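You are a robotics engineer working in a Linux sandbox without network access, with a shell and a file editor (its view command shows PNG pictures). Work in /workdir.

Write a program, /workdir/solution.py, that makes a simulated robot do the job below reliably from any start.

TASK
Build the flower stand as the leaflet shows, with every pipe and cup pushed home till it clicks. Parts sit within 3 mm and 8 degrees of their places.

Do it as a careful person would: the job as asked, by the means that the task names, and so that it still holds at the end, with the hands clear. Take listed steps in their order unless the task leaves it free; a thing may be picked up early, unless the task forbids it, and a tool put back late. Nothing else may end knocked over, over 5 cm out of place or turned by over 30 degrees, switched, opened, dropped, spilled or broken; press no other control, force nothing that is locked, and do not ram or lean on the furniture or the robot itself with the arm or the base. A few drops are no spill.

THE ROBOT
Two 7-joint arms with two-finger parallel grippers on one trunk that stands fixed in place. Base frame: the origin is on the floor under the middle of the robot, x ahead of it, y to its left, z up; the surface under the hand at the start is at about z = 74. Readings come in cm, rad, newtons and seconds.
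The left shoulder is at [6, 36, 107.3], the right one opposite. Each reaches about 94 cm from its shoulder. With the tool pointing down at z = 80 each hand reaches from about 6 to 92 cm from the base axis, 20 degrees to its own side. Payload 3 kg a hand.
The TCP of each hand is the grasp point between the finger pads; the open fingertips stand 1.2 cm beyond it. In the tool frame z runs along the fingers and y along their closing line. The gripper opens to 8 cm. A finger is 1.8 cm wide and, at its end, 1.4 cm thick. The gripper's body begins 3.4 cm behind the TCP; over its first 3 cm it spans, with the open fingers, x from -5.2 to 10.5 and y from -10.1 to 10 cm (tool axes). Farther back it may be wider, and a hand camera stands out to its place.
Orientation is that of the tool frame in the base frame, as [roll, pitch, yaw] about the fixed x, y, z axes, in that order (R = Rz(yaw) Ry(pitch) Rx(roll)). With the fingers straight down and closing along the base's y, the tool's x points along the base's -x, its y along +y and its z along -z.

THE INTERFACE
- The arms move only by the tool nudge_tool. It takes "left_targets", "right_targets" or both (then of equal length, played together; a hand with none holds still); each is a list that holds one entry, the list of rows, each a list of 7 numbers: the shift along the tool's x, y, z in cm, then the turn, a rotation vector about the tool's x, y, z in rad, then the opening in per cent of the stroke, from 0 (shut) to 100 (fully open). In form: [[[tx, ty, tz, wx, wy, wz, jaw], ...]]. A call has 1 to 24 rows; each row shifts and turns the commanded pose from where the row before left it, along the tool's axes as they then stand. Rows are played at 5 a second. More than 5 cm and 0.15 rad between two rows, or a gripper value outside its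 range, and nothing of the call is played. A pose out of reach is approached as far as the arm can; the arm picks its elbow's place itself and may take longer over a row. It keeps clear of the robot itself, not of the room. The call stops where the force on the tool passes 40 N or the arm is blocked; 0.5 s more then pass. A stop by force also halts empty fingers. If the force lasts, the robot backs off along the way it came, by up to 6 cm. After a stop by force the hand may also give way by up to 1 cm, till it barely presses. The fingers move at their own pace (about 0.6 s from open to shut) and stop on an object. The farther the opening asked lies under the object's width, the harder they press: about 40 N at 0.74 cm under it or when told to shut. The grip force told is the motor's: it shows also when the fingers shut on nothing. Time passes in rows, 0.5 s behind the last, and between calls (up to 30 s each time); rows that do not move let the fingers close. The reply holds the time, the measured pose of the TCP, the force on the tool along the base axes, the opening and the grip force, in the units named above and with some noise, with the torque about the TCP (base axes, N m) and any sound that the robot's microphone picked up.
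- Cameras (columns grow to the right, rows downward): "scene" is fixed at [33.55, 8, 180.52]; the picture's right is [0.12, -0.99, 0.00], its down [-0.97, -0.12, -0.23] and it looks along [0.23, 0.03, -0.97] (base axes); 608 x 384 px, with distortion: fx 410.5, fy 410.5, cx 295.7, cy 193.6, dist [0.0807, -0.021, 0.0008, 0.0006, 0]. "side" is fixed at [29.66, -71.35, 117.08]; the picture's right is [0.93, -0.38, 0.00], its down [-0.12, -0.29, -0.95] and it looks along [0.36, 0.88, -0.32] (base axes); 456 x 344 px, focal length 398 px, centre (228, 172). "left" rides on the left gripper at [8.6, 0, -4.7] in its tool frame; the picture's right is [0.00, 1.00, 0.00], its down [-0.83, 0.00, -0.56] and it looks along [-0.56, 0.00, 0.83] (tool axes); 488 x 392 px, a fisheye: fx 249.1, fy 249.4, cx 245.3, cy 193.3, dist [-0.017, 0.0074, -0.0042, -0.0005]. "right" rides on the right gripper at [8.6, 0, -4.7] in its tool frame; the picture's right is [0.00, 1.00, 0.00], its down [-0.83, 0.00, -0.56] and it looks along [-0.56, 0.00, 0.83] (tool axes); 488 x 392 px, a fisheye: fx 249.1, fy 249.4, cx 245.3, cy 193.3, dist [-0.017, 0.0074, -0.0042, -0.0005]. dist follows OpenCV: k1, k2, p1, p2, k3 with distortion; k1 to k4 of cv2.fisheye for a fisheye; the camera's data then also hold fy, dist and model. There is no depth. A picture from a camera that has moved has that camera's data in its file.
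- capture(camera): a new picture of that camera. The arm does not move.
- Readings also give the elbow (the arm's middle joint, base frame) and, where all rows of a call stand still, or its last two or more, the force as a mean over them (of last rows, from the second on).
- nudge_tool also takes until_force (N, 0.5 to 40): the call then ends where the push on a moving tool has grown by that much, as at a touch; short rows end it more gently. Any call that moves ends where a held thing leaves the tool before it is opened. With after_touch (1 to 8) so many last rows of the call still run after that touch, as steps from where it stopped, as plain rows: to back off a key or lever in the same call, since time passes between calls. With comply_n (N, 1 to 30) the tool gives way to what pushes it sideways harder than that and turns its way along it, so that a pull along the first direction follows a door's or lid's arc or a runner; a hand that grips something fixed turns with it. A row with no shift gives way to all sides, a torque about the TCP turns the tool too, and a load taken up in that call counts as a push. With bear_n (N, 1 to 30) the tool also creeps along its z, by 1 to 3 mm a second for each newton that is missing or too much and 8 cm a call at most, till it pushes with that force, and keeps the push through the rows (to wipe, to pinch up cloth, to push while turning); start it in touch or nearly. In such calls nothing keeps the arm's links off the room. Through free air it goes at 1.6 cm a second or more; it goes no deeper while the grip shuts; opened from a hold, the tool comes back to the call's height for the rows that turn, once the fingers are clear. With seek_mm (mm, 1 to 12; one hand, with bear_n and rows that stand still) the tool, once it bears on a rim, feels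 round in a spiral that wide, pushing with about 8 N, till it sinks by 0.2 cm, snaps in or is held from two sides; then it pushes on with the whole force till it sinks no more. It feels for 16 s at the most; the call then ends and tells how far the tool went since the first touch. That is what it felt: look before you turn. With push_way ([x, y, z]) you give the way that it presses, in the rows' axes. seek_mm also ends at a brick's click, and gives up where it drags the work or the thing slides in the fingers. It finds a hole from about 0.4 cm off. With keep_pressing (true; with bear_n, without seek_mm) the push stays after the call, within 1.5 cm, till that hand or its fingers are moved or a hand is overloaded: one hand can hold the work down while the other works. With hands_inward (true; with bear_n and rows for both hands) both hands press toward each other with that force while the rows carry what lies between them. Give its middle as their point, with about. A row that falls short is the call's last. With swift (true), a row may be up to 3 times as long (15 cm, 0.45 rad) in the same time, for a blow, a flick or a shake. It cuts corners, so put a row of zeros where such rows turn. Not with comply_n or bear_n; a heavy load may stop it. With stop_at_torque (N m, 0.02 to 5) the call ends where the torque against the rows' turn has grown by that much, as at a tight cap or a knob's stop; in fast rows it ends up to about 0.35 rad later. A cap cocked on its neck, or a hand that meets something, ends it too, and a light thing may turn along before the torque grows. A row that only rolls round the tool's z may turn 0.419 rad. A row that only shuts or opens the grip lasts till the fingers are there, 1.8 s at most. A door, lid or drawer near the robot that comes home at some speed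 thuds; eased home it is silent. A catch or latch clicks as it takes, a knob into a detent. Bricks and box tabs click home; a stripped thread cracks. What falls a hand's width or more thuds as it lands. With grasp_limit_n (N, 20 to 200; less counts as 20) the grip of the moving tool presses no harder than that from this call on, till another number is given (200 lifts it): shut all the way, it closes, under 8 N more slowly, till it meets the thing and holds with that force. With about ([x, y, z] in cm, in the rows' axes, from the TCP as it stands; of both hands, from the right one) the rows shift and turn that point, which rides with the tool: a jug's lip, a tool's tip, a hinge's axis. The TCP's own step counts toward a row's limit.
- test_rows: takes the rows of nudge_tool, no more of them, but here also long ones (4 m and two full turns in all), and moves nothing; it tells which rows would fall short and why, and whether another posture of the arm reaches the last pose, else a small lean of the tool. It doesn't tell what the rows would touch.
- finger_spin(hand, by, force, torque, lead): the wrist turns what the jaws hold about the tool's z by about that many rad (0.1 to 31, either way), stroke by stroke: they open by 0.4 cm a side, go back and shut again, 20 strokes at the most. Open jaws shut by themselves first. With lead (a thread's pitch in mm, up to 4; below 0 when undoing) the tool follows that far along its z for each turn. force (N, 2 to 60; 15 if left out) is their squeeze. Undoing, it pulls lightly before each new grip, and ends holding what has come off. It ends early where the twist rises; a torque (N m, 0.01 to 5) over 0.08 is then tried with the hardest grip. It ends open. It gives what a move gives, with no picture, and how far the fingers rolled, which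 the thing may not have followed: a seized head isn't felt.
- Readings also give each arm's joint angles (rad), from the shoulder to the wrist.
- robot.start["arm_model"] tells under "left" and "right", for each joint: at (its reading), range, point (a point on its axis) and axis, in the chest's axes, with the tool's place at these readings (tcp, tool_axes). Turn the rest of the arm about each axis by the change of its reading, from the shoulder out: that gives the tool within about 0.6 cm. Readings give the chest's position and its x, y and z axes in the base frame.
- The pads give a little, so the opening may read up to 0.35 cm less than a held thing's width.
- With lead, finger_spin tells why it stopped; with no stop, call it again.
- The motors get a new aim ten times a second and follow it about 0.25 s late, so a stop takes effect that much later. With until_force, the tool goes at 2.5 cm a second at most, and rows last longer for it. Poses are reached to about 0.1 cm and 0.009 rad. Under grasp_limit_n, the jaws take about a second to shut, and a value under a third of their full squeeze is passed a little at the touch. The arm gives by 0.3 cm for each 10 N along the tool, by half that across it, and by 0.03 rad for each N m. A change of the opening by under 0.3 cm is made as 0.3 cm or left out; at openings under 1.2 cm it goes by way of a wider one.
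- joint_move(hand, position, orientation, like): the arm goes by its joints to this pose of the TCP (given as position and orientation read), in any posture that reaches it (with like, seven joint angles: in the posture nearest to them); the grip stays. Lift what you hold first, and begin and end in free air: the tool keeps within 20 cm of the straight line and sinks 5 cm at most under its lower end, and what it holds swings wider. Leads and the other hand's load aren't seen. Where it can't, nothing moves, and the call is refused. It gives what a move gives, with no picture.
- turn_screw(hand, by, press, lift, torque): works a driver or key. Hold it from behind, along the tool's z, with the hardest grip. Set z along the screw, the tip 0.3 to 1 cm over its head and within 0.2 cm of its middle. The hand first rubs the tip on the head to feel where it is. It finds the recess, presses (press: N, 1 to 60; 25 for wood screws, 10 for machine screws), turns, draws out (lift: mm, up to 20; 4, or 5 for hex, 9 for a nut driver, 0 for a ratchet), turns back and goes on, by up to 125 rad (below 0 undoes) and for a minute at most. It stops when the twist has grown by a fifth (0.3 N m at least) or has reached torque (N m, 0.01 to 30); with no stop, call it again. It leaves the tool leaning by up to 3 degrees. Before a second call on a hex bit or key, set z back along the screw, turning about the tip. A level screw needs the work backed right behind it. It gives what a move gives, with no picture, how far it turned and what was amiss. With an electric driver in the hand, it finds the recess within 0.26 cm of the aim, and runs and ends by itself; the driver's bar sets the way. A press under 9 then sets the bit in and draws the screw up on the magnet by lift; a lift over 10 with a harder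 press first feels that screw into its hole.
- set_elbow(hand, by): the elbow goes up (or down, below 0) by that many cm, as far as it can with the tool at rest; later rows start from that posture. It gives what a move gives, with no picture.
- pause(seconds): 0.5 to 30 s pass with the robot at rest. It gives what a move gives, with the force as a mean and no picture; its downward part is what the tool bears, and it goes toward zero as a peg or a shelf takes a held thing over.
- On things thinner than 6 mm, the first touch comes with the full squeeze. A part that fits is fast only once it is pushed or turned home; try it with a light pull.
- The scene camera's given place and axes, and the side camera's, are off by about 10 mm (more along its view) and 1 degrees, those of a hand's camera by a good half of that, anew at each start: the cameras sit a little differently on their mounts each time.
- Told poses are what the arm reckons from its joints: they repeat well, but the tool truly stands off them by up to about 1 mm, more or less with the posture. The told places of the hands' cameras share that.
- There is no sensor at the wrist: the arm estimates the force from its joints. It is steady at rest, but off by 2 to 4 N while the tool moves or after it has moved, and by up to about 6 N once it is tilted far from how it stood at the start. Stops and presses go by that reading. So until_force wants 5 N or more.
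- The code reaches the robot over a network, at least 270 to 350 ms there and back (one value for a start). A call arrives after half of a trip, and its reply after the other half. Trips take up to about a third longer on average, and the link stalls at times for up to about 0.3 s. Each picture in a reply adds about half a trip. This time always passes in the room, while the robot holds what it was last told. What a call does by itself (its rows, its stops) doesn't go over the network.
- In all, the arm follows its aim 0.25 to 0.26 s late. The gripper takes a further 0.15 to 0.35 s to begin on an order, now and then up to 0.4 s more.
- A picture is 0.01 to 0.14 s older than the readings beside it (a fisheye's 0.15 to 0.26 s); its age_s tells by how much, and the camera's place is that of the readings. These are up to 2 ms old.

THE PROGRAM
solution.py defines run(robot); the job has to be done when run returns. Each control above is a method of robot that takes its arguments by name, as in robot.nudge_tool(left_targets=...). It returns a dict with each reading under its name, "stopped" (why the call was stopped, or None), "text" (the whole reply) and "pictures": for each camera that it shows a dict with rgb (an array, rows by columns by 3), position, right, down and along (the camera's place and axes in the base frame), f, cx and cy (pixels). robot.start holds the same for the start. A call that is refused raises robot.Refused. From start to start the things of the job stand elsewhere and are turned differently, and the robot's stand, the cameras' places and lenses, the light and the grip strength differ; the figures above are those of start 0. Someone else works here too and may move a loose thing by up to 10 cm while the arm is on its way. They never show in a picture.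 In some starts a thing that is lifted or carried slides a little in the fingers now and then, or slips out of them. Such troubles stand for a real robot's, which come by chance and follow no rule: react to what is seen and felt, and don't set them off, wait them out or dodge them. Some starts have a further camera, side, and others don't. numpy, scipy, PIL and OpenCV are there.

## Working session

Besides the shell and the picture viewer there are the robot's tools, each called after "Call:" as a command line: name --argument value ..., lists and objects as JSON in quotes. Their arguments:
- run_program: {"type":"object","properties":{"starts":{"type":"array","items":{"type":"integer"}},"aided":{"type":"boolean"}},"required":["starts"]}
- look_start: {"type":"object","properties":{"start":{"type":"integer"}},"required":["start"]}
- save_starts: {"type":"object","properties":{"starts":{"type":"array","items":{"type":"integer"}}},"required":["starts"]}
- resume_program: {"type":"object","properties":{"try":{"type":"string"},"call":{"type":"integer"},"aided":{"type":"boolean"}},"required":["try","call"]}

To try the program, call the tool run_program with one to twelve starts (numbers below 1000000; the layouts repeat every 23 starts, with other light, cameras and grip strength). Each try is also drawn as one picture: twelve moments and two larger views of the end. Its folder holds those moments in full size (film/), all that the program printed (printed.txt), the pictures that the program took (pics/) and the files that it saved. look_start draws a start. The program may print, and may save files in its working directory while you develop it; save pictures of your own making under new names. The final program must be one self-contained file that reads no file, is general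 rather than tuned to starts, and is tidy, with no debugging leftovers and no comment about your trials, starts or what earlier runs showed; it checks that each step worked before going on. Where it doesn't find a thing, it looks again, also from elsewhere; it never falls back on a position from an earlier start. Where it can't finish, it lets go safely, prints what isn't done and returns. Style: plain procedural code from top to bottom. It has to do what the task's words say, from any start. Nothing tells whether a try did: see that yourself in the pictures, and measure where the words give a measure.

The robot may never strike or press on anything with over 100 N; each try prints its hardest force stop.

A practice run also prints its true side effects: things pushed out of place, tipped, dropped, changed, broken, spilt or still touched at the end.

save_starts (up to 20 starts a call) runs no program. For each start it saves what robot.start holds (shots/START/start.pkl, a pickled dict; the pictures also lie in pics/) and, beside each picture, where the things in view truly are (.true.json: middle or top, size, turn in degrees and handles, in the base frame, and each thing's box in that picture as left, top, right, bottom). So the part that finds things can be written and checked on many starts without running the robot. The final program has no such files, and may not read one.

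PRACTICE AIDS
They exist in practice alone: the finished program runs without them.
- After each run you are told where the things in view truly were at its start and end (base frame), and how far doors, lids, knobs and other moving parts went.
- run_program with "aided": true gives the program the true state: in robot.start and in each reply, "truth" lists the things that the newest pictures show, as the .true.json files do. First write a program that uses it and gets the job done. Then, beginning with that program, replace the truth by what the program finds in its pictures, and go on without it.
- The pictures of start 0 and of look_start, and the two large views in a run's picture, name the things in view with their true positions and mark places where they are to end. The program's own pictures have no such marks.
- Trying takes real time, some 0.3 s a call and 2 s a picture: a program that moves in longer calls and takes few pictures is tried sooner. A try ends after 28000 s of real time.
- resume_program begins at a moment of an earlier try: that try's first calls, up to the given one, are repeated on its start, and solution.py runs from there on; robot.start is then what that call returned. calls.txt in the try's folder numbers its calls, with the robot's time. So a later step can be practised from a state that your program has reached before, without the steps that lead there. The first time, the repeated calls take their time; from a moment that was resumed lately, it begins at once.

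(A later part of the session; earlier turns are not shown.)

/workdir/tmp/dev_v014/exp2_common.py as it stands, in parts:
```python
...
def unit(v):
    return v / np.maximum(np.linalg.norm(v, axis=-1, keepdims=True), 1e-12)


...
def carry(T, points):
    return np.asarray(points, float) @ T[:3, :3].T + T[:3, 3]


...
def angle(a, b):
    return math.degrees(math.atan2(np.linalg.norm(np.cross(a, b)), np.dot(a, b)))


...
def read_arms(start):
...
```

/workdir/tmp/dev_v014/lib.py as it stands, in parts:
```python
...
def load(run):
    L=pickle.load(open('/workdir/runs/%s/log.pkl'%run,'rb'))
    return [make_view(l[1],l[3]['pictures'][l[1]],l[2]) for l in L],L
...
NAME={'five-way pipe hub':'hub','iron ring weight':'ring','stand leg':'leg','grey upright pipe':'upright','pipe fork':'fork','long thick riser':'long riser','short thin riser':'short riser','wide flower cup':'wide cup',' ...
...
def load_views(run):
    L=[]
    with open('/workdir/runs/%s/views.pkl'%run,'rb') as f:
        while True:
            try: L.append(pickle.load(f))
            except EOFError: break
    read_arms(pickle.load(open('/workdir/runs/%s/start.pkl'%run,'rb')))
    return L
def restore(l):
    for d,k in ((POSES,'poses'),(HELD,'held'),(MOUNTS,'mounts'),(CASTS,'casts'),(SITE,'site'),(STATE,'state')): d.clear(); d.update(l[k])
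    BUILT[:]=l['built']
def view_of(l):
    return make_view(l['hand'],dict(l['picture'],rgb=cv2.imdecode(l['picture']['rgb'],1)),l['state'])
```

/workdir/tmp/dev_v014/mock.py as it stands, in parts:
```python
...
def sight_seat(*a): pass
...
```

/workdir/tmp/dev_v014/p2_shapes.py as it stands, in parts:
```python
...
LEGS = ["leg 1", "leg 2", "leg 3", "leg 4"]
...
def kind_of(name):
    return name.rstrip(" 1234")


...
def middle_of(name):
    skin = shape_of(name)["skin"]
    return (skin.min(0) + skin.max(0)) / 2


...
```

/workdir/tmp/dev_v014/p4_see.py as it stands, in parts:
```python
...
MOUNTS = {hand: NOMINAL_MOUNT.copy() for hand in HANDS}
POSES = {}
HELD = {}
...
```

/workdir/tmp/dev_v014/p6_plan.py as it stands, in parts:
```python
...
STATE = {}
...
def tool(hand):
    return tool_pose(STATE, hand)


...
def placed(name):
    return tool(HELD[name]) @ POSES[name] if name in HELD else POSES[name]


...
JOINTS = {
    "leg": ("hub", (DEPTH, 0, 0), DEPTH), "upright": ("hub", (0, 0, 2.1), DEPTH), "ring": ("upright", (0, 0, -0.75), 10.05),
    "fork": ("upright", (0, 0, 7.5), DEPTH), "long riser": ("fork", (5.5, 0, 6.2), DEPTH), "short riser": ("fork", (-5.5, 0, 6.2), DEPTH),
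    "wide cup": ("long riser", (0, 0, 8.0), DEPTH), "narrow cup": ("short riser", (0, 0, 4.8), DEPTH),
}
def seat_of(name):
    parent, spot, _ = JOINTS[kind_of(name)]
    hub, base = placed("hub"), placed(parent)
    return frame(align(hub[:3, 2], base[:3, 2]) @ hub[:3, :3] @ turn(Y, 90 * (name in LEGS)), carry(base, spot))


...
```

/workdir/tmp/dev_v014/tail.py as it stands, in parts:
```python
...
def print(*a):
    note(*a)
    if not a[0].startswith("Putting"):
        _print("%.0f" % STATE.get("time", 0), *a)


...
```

View /workdir/tmp/a.png

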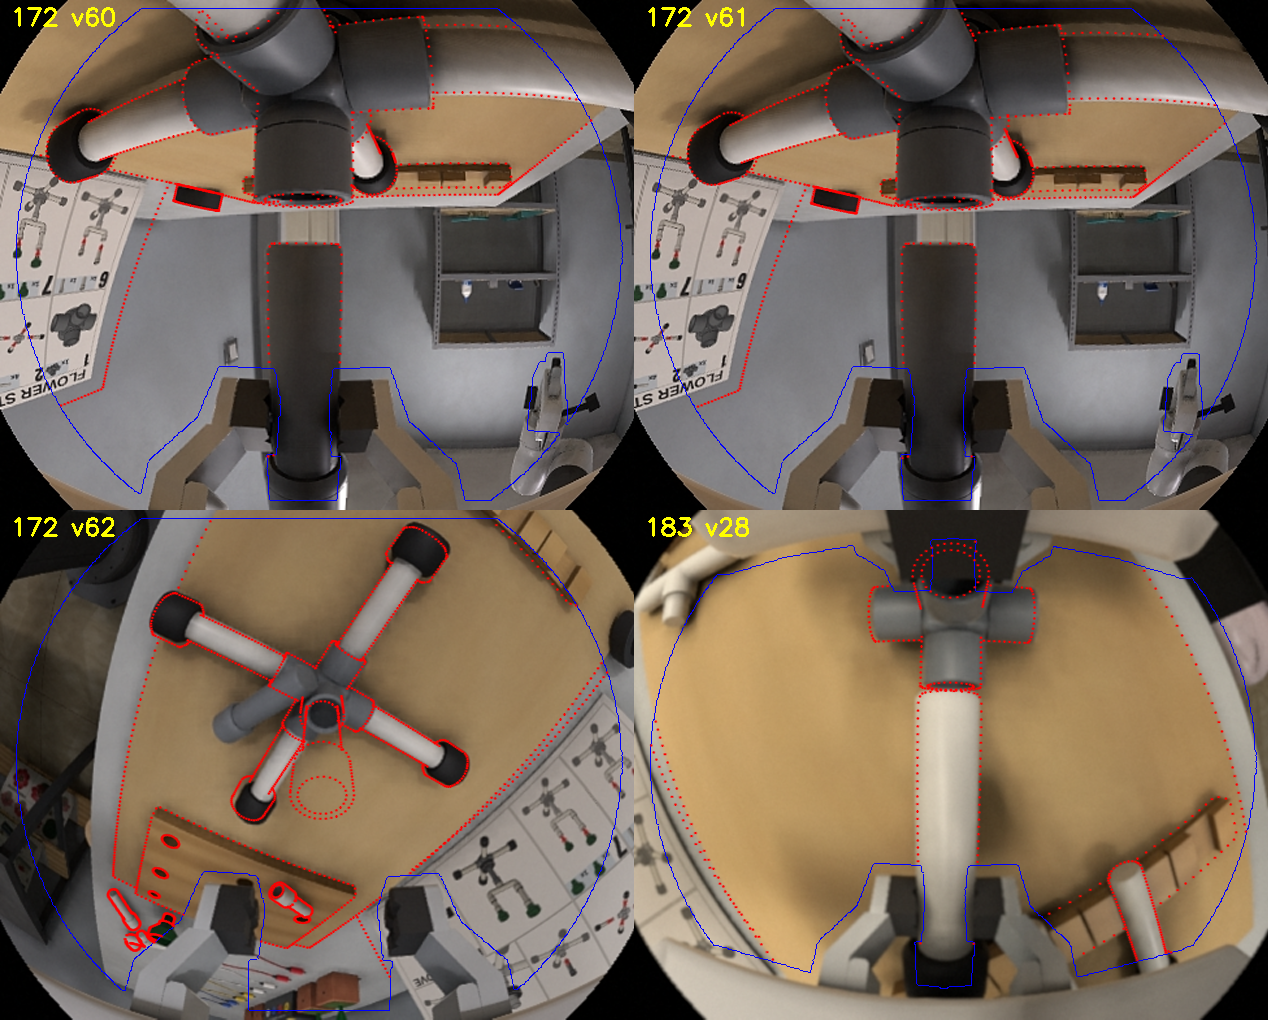

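```bash
cd /workdir; export OMP_NUM_THREADS=1; grep -v neighbour runs/014_start172/notes.txt | awk '$1>=767 && $1<=800' | cut -c1-160; cat > tmp/e.py <<'E'
exec(open('/workdir/dev/lib.py').read())
run=sys.argv[1]; L=load_views(run); name=sys.argv[2]
for n in range(int(sys.argv[3]),int(sys.argv[4])):
    restore(L[n]); T=L[n]['truth']; T=T['things'] if isinstance(T,dict) else T; o='v%d'%n
    for k in (name,'hub'):
        t=[t for t in T if NAME.get(t['name'])==kind_of(k)]
        if t and k in POSES:
            m=carry(placed(k),middle_of(k)); t=min(t,key=lambda t:math.dist(t['centre'],m)); o+=' | %s err %s tilt %.1f true %s'%(k,m-t['centre'],angle(placed(k)[:3,2],Z),t['tilt'])
    h=L[n]['hand']; print(o,'cam',(tool(h)@MOUNTS[h])[:3,2], 'inhand', (POSES[name][:3,3], round(angle(POSES[name][:3,2],Z),1)) if name in HELD else '')
E
python3 tmp/e.py 014_start172 upright 53 62;  python3 tmp/e.py 014_start172 upright 75 87; grep -v neighbour runs/014_start172/notes.txt | grep upright | head -14
```

```text
 767 v82 aim upright [-0.   -0.15  2.39] 0.23
 772 v82 probe upright [ 0.03 -0.23  0.15] [ 0.2 -0.5 -0.6] [ 0.9  0.2 -2.1]
 772 v82   TEXT nudge_tool heard: snap
 776 v82 push upright 0.2 1
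 780 v82 pick ring left 4.22 [94.05 30.41 76.39] 34.78 [72.01  7.82 79.68] 50.44
 787 v83 confirm ring 0.81 [0.04 0.04 0.07]
 791 v84 confirm ring 0.73 [-0.03 -0.01  0.04]
 791 v84 pick correction ring [ 0.02  0.07 -0.02]
v53 | upright err [ 0.03 -0.09 -0.  ] tilt 87.0 true 87 | hub err [ 0.01 -0.02  0.14] tilt 0.6 true 0 cam [ 0.11 -0.05 -0.99] inhand 
v54 | upright err [ 0.01 -0.04 -0.04] tilt 86.5 true 87 | hub err [ 0.01 -0.02  0.14] tilt 0.6 true 0 cam [ 0.12 -0.05 -0.99] inhand 
v55 | upright err [-0.03  0.03 -0.03] tilt 0.7 true 1 | hub err [ 0.01 -0.02  0.14] tilt 0.6 true 0 cam [0.33 0.94 0.06] inhand (array([ 4.06, -0.01,  3.06]), 119.8)
v56 | upright err [-0.   -0.15 -0.03] tilt 0.4 true 3 | hub err [-0.06 -0.07  0.01] tilt 0.4 true 0 cam [0.32 0.95 0.03] inhand (array([ 4.04, -0.04,  3.05]), 122.5)
v57 | upright err [0.05 0.17 0.04] tilt 0.9 true 3 | hub err [-0.07 -0.07  0.04] tilt 0.7 true 0 cam [0.32 0.95 0.03] inhand (array([ 3.91, -0.02,  3.28]), 122.1)
v58 | upright err [ 0.   -0.12  0.05] tilt 0.9 true 6 | hub err [-0.07 -0.1   0.06] tilt 0.9 true 0 cam [ 0.31  0.95 -0.03] inhand (array([ 3.85, -0.01,  3.33]), 125.9)
v59 | upright err [0.03 0.08 0.06] tilt 1.1 true 3 | hub err [-0.06 -0.1   0.06] tilt 1.0 true 0 cam [0.32 0.95 0.02] inhand (array([ 3.87, -0.01,  3.31]), 123.5)
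v60 | upright err [ 0.1   0.16 -0.03] tilt 1.0 true 4 | hub err [-0.08 -0.09  0.06] tilt 1.0 true 0 cam [0.31 0.95 0.01] inhand (array([ 3.83, -0.01,  3.39]), 123.8)
v61 | upright err [0.07 0.11 0.03] tilt 0.8 true 4 | hub err [-0.07 -0.09  0.05] tilt 1.0 true 0 cam [0.32 0.95 0.  ] inhand (array([ 3.84, -0.  ,  3.36]), 124.0)
v75 | upright err [ 0.09  0.07 -0.02] tilt 112.9 true 113 | hub err [-0.08  0.01  0.09] tilt 0.6 true 0 cam [ 0.12  0.3  -0.95] inhand 
v76 | upright err [ 0.09  0.11 -0.21] tilt 111.3 true 113 | hub err [-0.08  0.01  0.09] tilt 0.6 true 0 cam [ 0.11  0.27 -0.96] inhand 
v77 | upright err [ 0.   -0.16 -0.09] tilt 0.7 true 2 | hub err [-0.08  0.01  0.09] tilt 0.6 true 0 cam [-0.46 -0.89  0.07] inhand (array([6.76, 0.09, 4.98]), 120.6)
v78 | upright err [-0.01 -0.03  0.05] tilt 0.9 true 1 | hub err [0.2  0.37 0.26] tilt 0.7 true 0 cam [-0.44 -0.89  0.1 ] inhand (array([6.85, 0.07, 4.74]), 118.8)
v79 | upright err [-0.07 -0.01 -0.08] tilt 0.7 true 1 | hub err [0.15 0.32 0.19] tilt 0.7 true 0 cam [-0.44 -0.89  0.09] inhand (array([6.82, 0.07, 4.82]), 119.6)
v80 | upright err [-0.07 -0.01  0.01] tilt 0.7 true 1 | hub err [0.13 0.28 0.14] tilt 0.6 true 0 cam [-0.44 -0.89  0.09] inhand (array([6.81, 0.07, 4.85]), 119.9)
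v81 | upright err [-0.06 -0.04 -0.07] tilt 0.4 true 1 | hub err [0.12 0.26 0.14] tilt 0.6 true 0 cam [-0.43 -0.9   0.08] inhand (array([6.81, 0.06, 4.87]), 120.0)
v82 | upright err [-0.05 -0.03 -0.06] tilt 0.7 true 1 | hub err [0.12 0.23 0.14] tilt 0.6 true 0 cam [-0.43 -0.9   0.09] inhand (array([6.82, 0.06, 4.84]), 119.8)
v83 | upright err [0.   0.05 0.01] tilt 0.6 true 0 | hub err [-0.01  0.    0.07] tilt 0.6 true 0 cam [ 0.01  0.01 -1.  ] inhand 
v84 | upright err [0.   0.05 0.01] tilt 0.6 true 0 | hub err [-0.01  0.    0.07] tilt 0.6 true 0 cam [ 0.03  0.01 -1.  ] inhand 
v85 | upright err [0.   0.05 0.01] tilt 0.6 true 0 | hub err [-0.01  0.    0.07] tilt 0.6 true 0 cam [ 0.13  0.26 -0.96] inhand 
v86 | upright err [ 0.05 -0.05 -0.07] tilt 1.0 true 0 | hub err [ 0.09 -0.14  0.02] tilt 1.0 true 0 cam [ 0.15  0.27 -0.95] inhand 
  52 v13 again block 0.00 hub 0.00 leg 1 0.00 leg 2 0.00 leg 3 0.00 leg 4 0.00 wide cup 0.00 narrow cup 0.00 ring 0.00 upright 0.00 fork 0.00 long riser 0.00 short riser 0.00
  52 v13 found upright 0.64 [76.91 -1.66 76.08] 86.44
  52 v13 Putting the upright aside.
  52 v13 pick upright right 3.85 [73.36 -1.92 76.95] 3.93 [ 76.15 -20.81  78.49] 3.04
  95 v14 confirm upright 0.7 [-0.07  0.   -0.02]
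 101 v15 confirm upright 0.74 [0.01 0.01 0.04]
 101 v15 pick correction upright [ 0.04  0.08 -0.06]
 116 v16 hold upright 0.87 [-0.    0.    0.02] [ 0.   -0.11 -0.14]
 541 v52 pick upright right 2.49 [ 73.48 -19.23  78.33] 26.99 [71.97  7.52 83.8 ] 59.8
 551 v53 confirm upright 0.78 [-0.02  0.05 -0.04]
 556 v54 confirm upright 0.79 [ 0.01  0.   -0.01]
 556 v54 pick correction upright [-0.02  0.03 -0.13]
 568 v55 hold upright 0.84 [-0.   -0.03  0.02] [ 0.02 -2.71  0.07]
 568 v55 seat upright 0.71 [ 0.74 85.  ] [72.04  8.03 78.7 ] [-0.08 -0.06 -0.12]
```

```bash
cd /workdir; export OMP_NUM_THREADS=1; cat > tmp/st.py <<'E'
exec(open('/workdir/dev/lib.py').read())
import os,re
rows=[]
for run in sorted(os.listdir('/workdir/runs')):
    if not any(r in run for r in sys.argv[1:]) or not os.path.exists('/workdir/runs/%s/views.pkl'%run): continue
    L=load_views(run); cur=None
    for line in open('/workdir/runs/%s/notes.txt'%run):
        m=re.match(r'\s*(\d+) v(\d+) (pick|probe|seat) ([a-z]+(?: [a-z]+| \d(?= ))?) (.*)',line)
        if not m: continue
        n,kind,name=int(m[2]),m[3],m[4]
        if kind=='pick': cur=None
        elif kind=='seat' and cur is None:
            restore(L[n]); h=L[n]['hand']; cam=tool(h)@MOUNTS[h]; P=placed(name); sight=unit(P[:3,3]-cam[:3,3])
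            cur=dict(run=run,n=n,name=name,ang=angle(sight,-P[:3,2]),dist=math.dist(P[:3,3],cam[:3,3]),probes=[],tilt=angle(tool(h)[:3,2],-Z),lever=np.linalg.norm(POSES[name][:3,3])); rows.append(cur)
        elif kind=='probe' and cur: cur['probes'].append([float(x) for x in m[5].split(']')[0][1:].split()])
pickle.dump(rows,open('/workdir/tmp/ins.pkl','wb'))
for k in ('leg','upright','ring','fork','long riser','short riser','wide cup','narrow cup'):
    R=sorted([r for r in rows if kind_of(r['name'])==k],key=lambda r:r['ang'])
    print(k,len(R),' '.join('%.0f:%s'%(r['ang'],len(r['probes']) if len(r['probes'])==1 else '**%d(%s v%d)'%(len(r['probes']),r['run'][-3:],r['n'])) for r in R if k!='leg' or len(r['probes'])!=1))
E
python3 tmp/st.py 011 012 013 014
```

```text
leg 91 12:**3(133 v45) 12:**2(133 v66) 75:**3(rt7 v74) 76:**9(rt7 v45) 83:**0(183 v28)
upright 24 3:1 55:1 57:**5(137 v52) 58:1 59:1 59:1 60:1 61:1 61:1 61:1 62:1 64:**4(183 v70) 72:**5(172 v77) 72:**3(163 v63) 72:1 73:**2(178 v52) 78:**3(179 v49) 89:1 91:**0(119 v55) 91:**0(119 v71) 91:**0(119 v87) 92:1 93:**6(172 v55) 94:1
ring 21 3:1 7:1 7:1 8:1 8:1 8:1 8:1 10:1 11:1 11:1 11:1 11:**9(137 v60) 11:1 12:1 12:1 13:1 13:1 13:1 13:1 14:1 16:1
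fork 20 31:1 38:1 40:1 44:1 44:1 46:1 54:1 69:1 69:1 69:1 70:1 70:1 71:1 71:1 76:1 78:1 78:1 81:1 82:1 82:1
long riser 24 50:**2(120 v106) 55:1 55:1 55:1 58:1 58:1 58:1 59:1 59:1 59:1 61:**0(rt0 v72) 62:1 63:1 70:1 71:**0(126 v121) 71:**0(126 v136) 71:**0(126 v106) 71:**0(126 v91) 75:**9(126 v68) 88:1 89:1 90:1 90:1 90:1
short riser 17 62:1 62:**2(179 v71) 63:1 63:1 69:1 71:1 73:1 74:**3(170 v123) 75:1 75:1 76:**2(178 v75) 85:1 87:1 88:1 88:1 91:1 96:1
wide cup 16 39:1 41:1 42:1 43:1 43:1 52:1 53:1 54:1 54:1 55:1 55:1 57:1 64:1 66:1 67:1 68:1
narrow cup 15 10:1 62:1 64:1 64:1 64:1 66:1 66:1 66:1 67:1 75:1 75:1 78:1 79:1 89:1 95:1
```

```bash
cd /workdir; export OMP_NUM_THREADS=1; cat > tmp/st2.py <<'E'
exec(open('/workdir/dev/lib.py').read())
rows=pickle.load(open('/workdir/tmp/ins.pkl','rb')); last=None
def tr(l,k):
    T=l['truth']; T=T['things'] if isinstance(T,dict) else T or []
    t=[t for t in T if NAME.get(t['name'])==kind_of(k)]
    return min(t,key=lambda t:math.dist(t['centre'],carry(placed(k),middle_of(k)))) if t else None
for r in rows:
    if r['name'] not in sys.argv[1:] or not r['probes']: continue
    if last!=r['run']: L=load_views(r['run']); last=r['run']
    name=r['name']; par=JOINTS[kind_of(name)][0]; o='%s v%d ang %.0f lever %.1f n%d'%(r['run'][-3:],r['n'],r['ang'],r['lever'],len(r['probes']))
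    for n in (r['n'],r['n']+1,r['n']+2):
        if n>=len(L): break
        restore(L[n])
        if name not in HELD: break
        h=L[n]['hand']; d=unit((tool(h)@MOUNTS[h])[:3,2]*[1,1,0]) if r['ang']>30 else X; d=unit((placed(name)[:3,3]-(tool(h)@MOUNTS[h])[:3,3])*[1,1,0]); B=np.array([d,np.cross(Z,d),Z])
        a,b=tr(L[n],name),tr(L[n],par)
        if a and b: o+=' | %s t%.0f/%d par %s'%(B@(carry(placed(name),middle_of(name))-a['centre']),angle(placed(name)[:3,2],Z),a['tilt'],B@(carry(placed(par),middle_of(par))-b['centre']))
    print(o.replace('0.','.').replace('  ',' '),'END',B[:2]@seat_of(name)[:3,:3]@np.array(r['probes'][-1]))
E
python3 tmp/st2.py upright "short riser"
```

```text
rt0 v58 ang 55 lever 8.5 n1 | [-.09 -.02 -.06] t1/4 par [ .01 -.09 .16] | [ .01 .01 -.04] t1/2 par [.01 .05 .02] END [-0.    0.05]
rt2 v52 ang 89 lever 5.0 n1 | [-.25 -.04 .08] t1/4 par [-.12 .07 .1 ] | [ .  -.05 .06] t0/4 par [ .02 -.02 .04] END [-0.   -0.02]
rt2 v70 ang 96 lever 2.6 n1 | [ .05 .02 -.01] t1/2 par [-.05 -.05 .03] | [.07 .  .13] t0/1 par [-.02 .  -.01] END [ 0.02 -0.  ]
rt7 v80 ang 62 lever 8.4 n1 | [-.03 -.04 . ] t1/3 par [ .07 -.11 -.04] | [ .07 .02 -.01] t1/0 par [ .02 -.07 -.08] END [ 0.02 -0.02]
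rt7 v98 ang 63 lever 5.8 n1 | [ .  -.03 .03] t1/1 par [ .07 -.02 -.04] | [ .05 -.06 .04] t0/1 par [-.  -.02 -.02] END [0.05 0.01]
116 v49 ang 3 lever 8.4 n1 | [-.09 .1  .01] t1/1 par [-.05 .03 .29] | [-.03 .04 -.12] t1/1 par [-.11 .05 .46] END [-0.05  0.01]
116 v71 ang 87 lever 5.7 n1 | [-.  -.01 -.04] t0/0 par [-.01 .03 -.04] END [-0.06  0.04]
120 v78 ang 72 lever 5.1 n1 | [.01 .02 .02] t2/1 par [ .15 -.04 .07] | [.18 .05 .03] t1/1 par [ .3  .12 -.05] END [-0.07  0.02]
120 v111 ang 71 lever 5.8 n1 | [-.1  .03 .07] t0/1 par [-.13 .3  .26] | [-.01 .04 -.03] t0/0 par [-.08 .09 -.03] END [-0.11  0.01]
124 v64 ang 59 lever 8.5 n1 | [ .01 .03 -.17] t0/2 par [ .04 -.04 -.02] | [ .07 -.  -. ] t1/1 par [ .08 -.03 -.04] END [ 0.01 -0.01]
126 v52 ang 94 lever 5.0 n1 | [-.02 -.05 .15] t1/1 par [-.05 -.09 .14] | [ .28 -.11 -.04] t1/1 par [-.08 -.08 .07] END [-0.05  0.01]
126 v155 ang 75 lever 5.8 n1 | [.01 .01 .03] t0/1 par [-.04 -.03 .04] | [ .17 -.06 .02] t0/1 par [-.1  .04 .01] END [-0.07 -0.08]
131 v46 ang 61 lever 8.5 n1 | [ .04 .02 -.11] t0/1 par [-.06 -.14 .18] | [ .17 -.03 -.06] t0/0 par [-.13 .03 .05] END [0.01 0.02]
131 v80 ang 85 lever 5.7 n1 | [ .03 -.02 -. ] t0/1 par [-.09 .16 -.08] | [-.02 .  .03] t0/1 par [-.13 .05 .06] END [0.03 0.03]
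137 v52 ang 57 lever 8.5 n5 | [-.  .07 -.11] t3/2 par [-.04 -.02 .24] | [ .06 .06 -.03] t3/1 par [ .03 -.01 .11] | [ .04 .05 -.1 ] t3/1 par [.05 .03 .1 ] END [0.09 0.04]
119 v103 ang 92 lever 5.0 n1 | [ .  .01 -.06] t1/1 par [-.02 -.03 .08] | [ .52 -.06 -.17] t0/15 par [ .02 -.03 -.05] END [0.08 0.02]
119 v123 ang 88 lever 5.7 n1 | [-.04 .03 .02] t1/1 par [-.02 -.1  .01] | [-.02 -.  .04] t0/0 par [ .01 -.02 -.02] END [ 0.07 -0.04]
127 v68 ang 59 lever 8.4 n1 | [ .11 .04 -.04] t2/4 par [ .1 -.01 .18] | [ .15 .11 -.07] t2/2 par [.16 .02 .11] END [-0.01 -0.05]
127 v99 ang 69 lever 5.8 n1 | [ .12 .  -.1 ] t1/5 par [-.06 -.04 -.12] | [ .2 -.04 -.05] t0/4 par [ .06 .07 -.04] END [-0.09 -0.02]
135 v49 ang 58 lever 8.4 n1 | [-.05 .06 -.08] t1/2 par [-.1  .03 .08] | [ .08 .05 -.02] t1/2 par [-.01 .04 .05] END [0.04 0.03]
135 v95 ang 73 lever 5.8 n1 | [ .17 -.02 -.03] t1/1 par [-.08 .19 -.18] | [ .03 .05 -. ] t0/0 par [-.01 -.09 -.03] END [0.05 0.03]
163 v63 ang 72 lever 8.4 n3 | [-.06 -.03 .07] t2/3 par [.06 .04 .29] | [ .08 -.03 -.03] t2/1 par [ .02 -.09 .12] | [ .18 -.07 -.1 ] t1/1 par [ .24 -.07 .05] END [ 0.03 -0.14]
163 v88 ang 75 lever 5.8 n1 | [ .14 -.02 -. ] t1/2 par [-.22 -.03 -.09] | [ .08 .02 -.08] t0/1 par [ .05 -.04 -.08] END [0.04 0.  ]
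164 v49 ang 61 lever 8.5 n1 | [-.35 -.02 .08] t1/2 par [.04 .04 .21] | [ .06 -.  -.08] t1/1 par [-.24 -.03 .23] END [-0.   -0.01]
164 v68 ang 88 lever 5.7 n1 | [-2.07 .2 -.36] t0/39 par [-.11 -.08 -.26] | [.23 .02 .18] t0/8 par [ .02 .04 -.11] END [-0.08 -0.03]
170 v57 ang 61 lever 8.5 n1 | [ .18 -.04 .04] t1/2 par [.05 .06 .09] | [ .13 .  -.07] t1/1 par [ .17 -.07 .1 ] END [0.01 0.02]
170 v123 ang 74 lever 5.8 n3 | [ .16 -.04 .05] t0/4 par [ .03 .08 -.06] | [ .21 -.07 -.02] t0/0 par [ .06 -.04 -. ] | [ .25 -.04 .06] t0/1 par [-.07 -.02 .07] END [ 0.21 -0.02]
172 v55 ang 93 lever 5.1 n6 | [ .02 .03 -.03] t1/1 par [-.01 -.02 .14] | [-.14 -.05 -.03] t0/3 par [-.09 .03 .01] | [.17 .02 .04] t1/3 par [-.09 .04 .04] END [ 0.15 -0.3 ]
172 v77 ang 72 lever 8.4 n5 | [ .14 .07 -.09] t1/2 par [ .02 -.07 .09] | [.03 .01 .05] t1/1 par [-.42 .02 .26] | [ .04 -.06 -.08] t1/1 par [-.36 .  .19] END [0.19 0.13]
172 v100 ang 63 lever 5.8 n1 | [ .04 -.03 -.02] t0/2 par [ .07 -.  -.05] | [ .06 -.01 -.03] t1/1 par [ .11 -.05 -.09] END [0.06 0.  ]
178 v52 ang 73 lever 8.5 n2 | [ .02 .05 -.04] t1/0 par [-.07 .18 .25] | [ .06 .05 -.08] t1/0 par [-.2  .35 .17] | [ .15 .1 -.05] t1/1 par [-.02 .16 .04] END [0.06 0.19]
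178 v75 ang 76 lever 5.8 n2 | [-.03 .09 .04] t0/2 par [-.17 .05 -.04] | [ .05 .09 -.01] t0/2 par [-.14 .11 -.01] | [.07 .1 .03] t0/2 par [-.13 .08 -.02] END [0.2  0.13]
179 v49 ang 78 lever 5.0 n3 | [-.01 .03 -.02] t2/2 par [.02 .05 .32] | [ .19 -.05 -.14] t2/3 par [-.06 .01 .13] | [ .22 -.11 -.12] t1/2 par [.02 .  .05] END [ 0.02 -0.11]
179 v71 ang 62 lever 5.8 n2 | [.18 .01 .01] t1/3 par [ .13 -.02 -.07] | [ .16 -.08 -.05] t1/3 par [-.17 -.06 .1 ] | [ .18 -.04 -.05] t0/2 par [ .04 -.01 .08] END [ 0.04 -0.08]
182 v67 ang 60 lever 8.5 n1 | [-.  .12 -.02] t1/4 par [ .15 -.08 .26] | [ .08 .07 -.05] t1/3 par [.23 .09 .19] END [-0.02 -0.03]
182 v86 ang 62 lever 5.9 n1 | [-.02 -.04 -.04] t1/3 par [ .1 -.05 .07] | [.08 .07 .04] t0/1 par [ .02 .02 -.05] END [-0.03 -0.  ]
183 v70 ang 64 lever 8.5 n4 | [-.01 .01 -.02] t1/1 par [.  .02 .16] | [.22 .02 .1 ] t1/7 par [ .07 .01 -.03] | [ .12 -.02 .12] t0/7 par [.07 .02 . ] END [-0.18 -0.05]
183 v108 ang 91 lever 5.6 n1 | [-.14 .08 -.05] t1/3 par [ .06 -.01 -.07] | [-.14 -.01 -.07] t1/0 par [ .07 -.08 -.09] END [0.03 0.  ]
```

```bash
cd /workdir; export OMP_NUM_THREADS=1; cat > tmp/ev.py <<'E'
exec(open('/workdir/dev/lib.py').read())
import os
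def note(*a): pass
def require(*a): pass
def tr(l,k):
    T=l['truth']; T=T['things'] if isinstance(T,dict) else T or []
    t=[t for t in T if NAME.get(t['name'])==kind_of(k)]
    return min(t,key=lambda t:math.dist(t['centre'],carry(placed(k),middle_of(k)))) if t else None
if not os.path.exists('/workdir/tmp/cases.pkl'):
    C=[]; last=None
    for r in pickle.load(open('/workdir/tmp/ins.pkl','rb')):
        if not r['probes'] or r['run'][-3:] in('126','137','119') and r['name'] not in LEGS+['upright','ring']: continue
        if last!=r['run']: L=load_views(r['run']); last=r['run']; print(last,L[14]['poses']['board'][2,3].round(2),round(angle(L[14]['poses']['board'][:3,2],Z),2))
        if L[r['n']]['truth']: C.append((r,L[r['n']],L[r['n']+1]))
    pickle.dump(C,open('/workdir/tmp/cases.pkl','wb'))
C=pickle.load(open('/workdir/tmp/cases.pkl','rb')); read_arms(pickle.load(open('/workdir/runs/014_start164/start.pkl','rb')))
C=[c for i,c in enumerate(C) if c[0]['name'] not in LEGS or i%3==0]
def evaluate(label,before=lambda:0,verbose=False):
    E={}
    for r,a,b in C:
        name=r['name']; par=JOINTS[kind_of(name)][0]; restore(a); h=a['hand']; before()
        va=view_of(a); sight_seat(h,name,[va]); STATE.update(b['state']); sight_seat(h,name,[va,view_of(b)])
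        d=unit((placed(name)[:3,3]-(tool(h)@MOUNTS[h])[:3,3])*[1,1,0]); B=np.array([d,np.cross(Z,d),Z]); s,t=tr(b,name),tr(b,par)
        if s and t:
            e=[*(B@(carry(placed(name),middle_of(name))-s['centre'])),*(B@(carry(placed(par),middle_of(par))-t['centre'])),angle(placed(name)[:3,2],Z)-s['tilt'],angle(seat_of(name)[:3,2],Z) if name not in LEGS else 0]
            E.setdefault('leg' if name in LEGS else 'pipe' if name in('upright','long riser','short riser') else 'cup' if 'cup' in name else name,[]).append(e)
            if verbose and (np.abs(np.array(e[:3])-e[3:6]).max()>.25 or abs(e[6])>3): print('   ',r['run'],r['n'],name,round(r['ang']),np.array(e))
    print(label)
    for k,e in E.items():
        e=np.array(e); rel=e[:,:3]-e[:,3:6]; rms=lambda x:np.sqrt((x**2).mean(0))
        print('  %-5s %2d part'%(k,len(e)),e[:,:3].mean(0),e[:,:3].std(0),'par',e[:,3:6].mean(0),e[:,3:6].std(0),'rel',rms(rel),'tilt %.1f seat %.1f'%(rms(e[:,6]),rms(e[:,7])),flush=True)
if __name__=='__main__': evaluate('now')
E
time python3 tmp/ev.py
```

```text
011_start0 74.43 0.32
011_start2 74.42 0.21
011_start7 74.38 0.28
012_start116 74.4 0.08
012_start118 74.34 0.34
012_start120 74.37 0.37
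012_start124 74.37 0.34
012_start126 74.32 0.18
012_start131 74.34 0.32
012_start133 74.3 0.22
012_start137 74.36 0.33
013_start119 74.4 0.42
013_start127 74.39 0.28
013_start135 74.33 0.26
014_start163 74.39 0.11
014_start164 74.39 0.69
014_start170 74.36 0.28
014_start172 74.36 0.13
014_start178 74.38 0.32
014_start179 74.28 0.21
014_start182 74.38 0.16
014_start183 74.37 0.19
now
  leg   29 part [-0.01  0.02  0.04] [0.04 0.04 0.05] par [0.02 0.02 0.  ] [0.05 0.07 0.1 ] rel [0.06 0.05 0.11] tilt 1.0 seat 0.0
  pipe  52 part [ 0.27  0.46 -0.23] [1.36 3.26 1.47] par [ 0.01  0.01 -0.  ] [0.13 0.06 0.11] rel [1.38 3.29 1.5 ] tilt 9.4 seat 0.8
  ring  21 part [ 0.    0.02 -0.15] [0.05 0.05 0.04] par [-0.04 -0.02  0.21] [0.08 0.06 0.22] rel [0.09 0.08 0.42] tilt 1.3 seat 0.7
  fork  17 part [-0.08 -0.01  0.01] [0.08 0.06 0.09] par [-0.03 -0.01 -0.04] [0.06 0.06 0.07] rel [0.09 0.08 0.09] tilt 0.5 seat 0.6
  cup   27 part [0.02 0.   0.  ] [0.06 0.05 0.05] par [-0.01 -0.01 -0.06] [0.09 0.05 0.08] rel [0.11 0.05 0.11] tilt 0.6 seat 0.4
real	1m48.144s
user	1m46.402s
sys	0m0.617s
```

```bash
cd /workdir; ls; ls dev tmp | head -100; wc -l dev/p*.py; cat dev/build.sh
```

```text
dev
pics
runs
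shots
solution.py
start0
tmp
dev:
base0.py
bench.py
build.sh
exp2_common.py
exp_common.py
lib.py
mock.py
mont.py
p1_geom.py
p2_shapes.py
p3_arm.py
p4_see.py
p5_find.py
p6_plan.py
p7_move.py
p8_job.py
reclose.py
t_ba.py
t_c.py
t_cal.py
t_col.py
t_det.py
t_f2.py
t_false.py
t_fing.py
t_fit.py
t_geo.py
t_gt.py
t_ik.py
t_mos.py
t_rank.py
t_shape.py
t_sift.py
t_z.py
tail.py

tmp:
a.png
a.py
a.txt
a1.py
a2.py
a3.py
a4.py
a5.py
a6.py
a7.py
a8.py
b.py
b.txt
b1.txt
b2.txt
c.py
cal.pkl
cases.pkl
det0.pkl
det1.pkl
det10.pkl
det11.pkl
det12.pkl
det13.pkl
det14.pkl
det15.pkl
det16.pkl
det17.pkl
det18.pkl
det19.pkl
det2.pkl
det20.pkl
det21.pkl
det22.pkl
det3.pkl
det4.pkl
det5.pkl
det6.pkl
det7.pkl
det8.pkl
det9.pkl
dev_v013
dev_v014
dump.py
e.py
ev.py
fing.png
fit.png
fit0.pkl
gt0.pkl
gt1.pkl
gt10.pkl
gt11.pkl
gt12.pkl
gt13.pkl
gt14.pkl
gt15.pkl
gt16.pkl
gt17.pkl
gt18.pkl
gt19.pkl
gt2.pkl
   65 dev/p1_geom.py
  181 dev/p2_shapes.py
   88 dev/p3_arm.py
  195 dev/p4_see.py
  335 dev/p5_find.py
  389 dev/p6_plan.py
  103 dev/p7_move.py
  478 dev/p8_job.py
 1834 total
#!/bin/bash
# build.sh        -> development build with logging;  build.sh final -> clean build
cd /workdir/dev
if [ "$1" = final ]; then cat p[0-9]_*.py | grep -v '# DEV$' > ../solution.py; else cat p[0-9]_*.py tail.py > ../solution.py; fi
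python3 -c "import ast;ast.parse(open('/workdir/solution.py').read())"; wc -l ../solution.py
```

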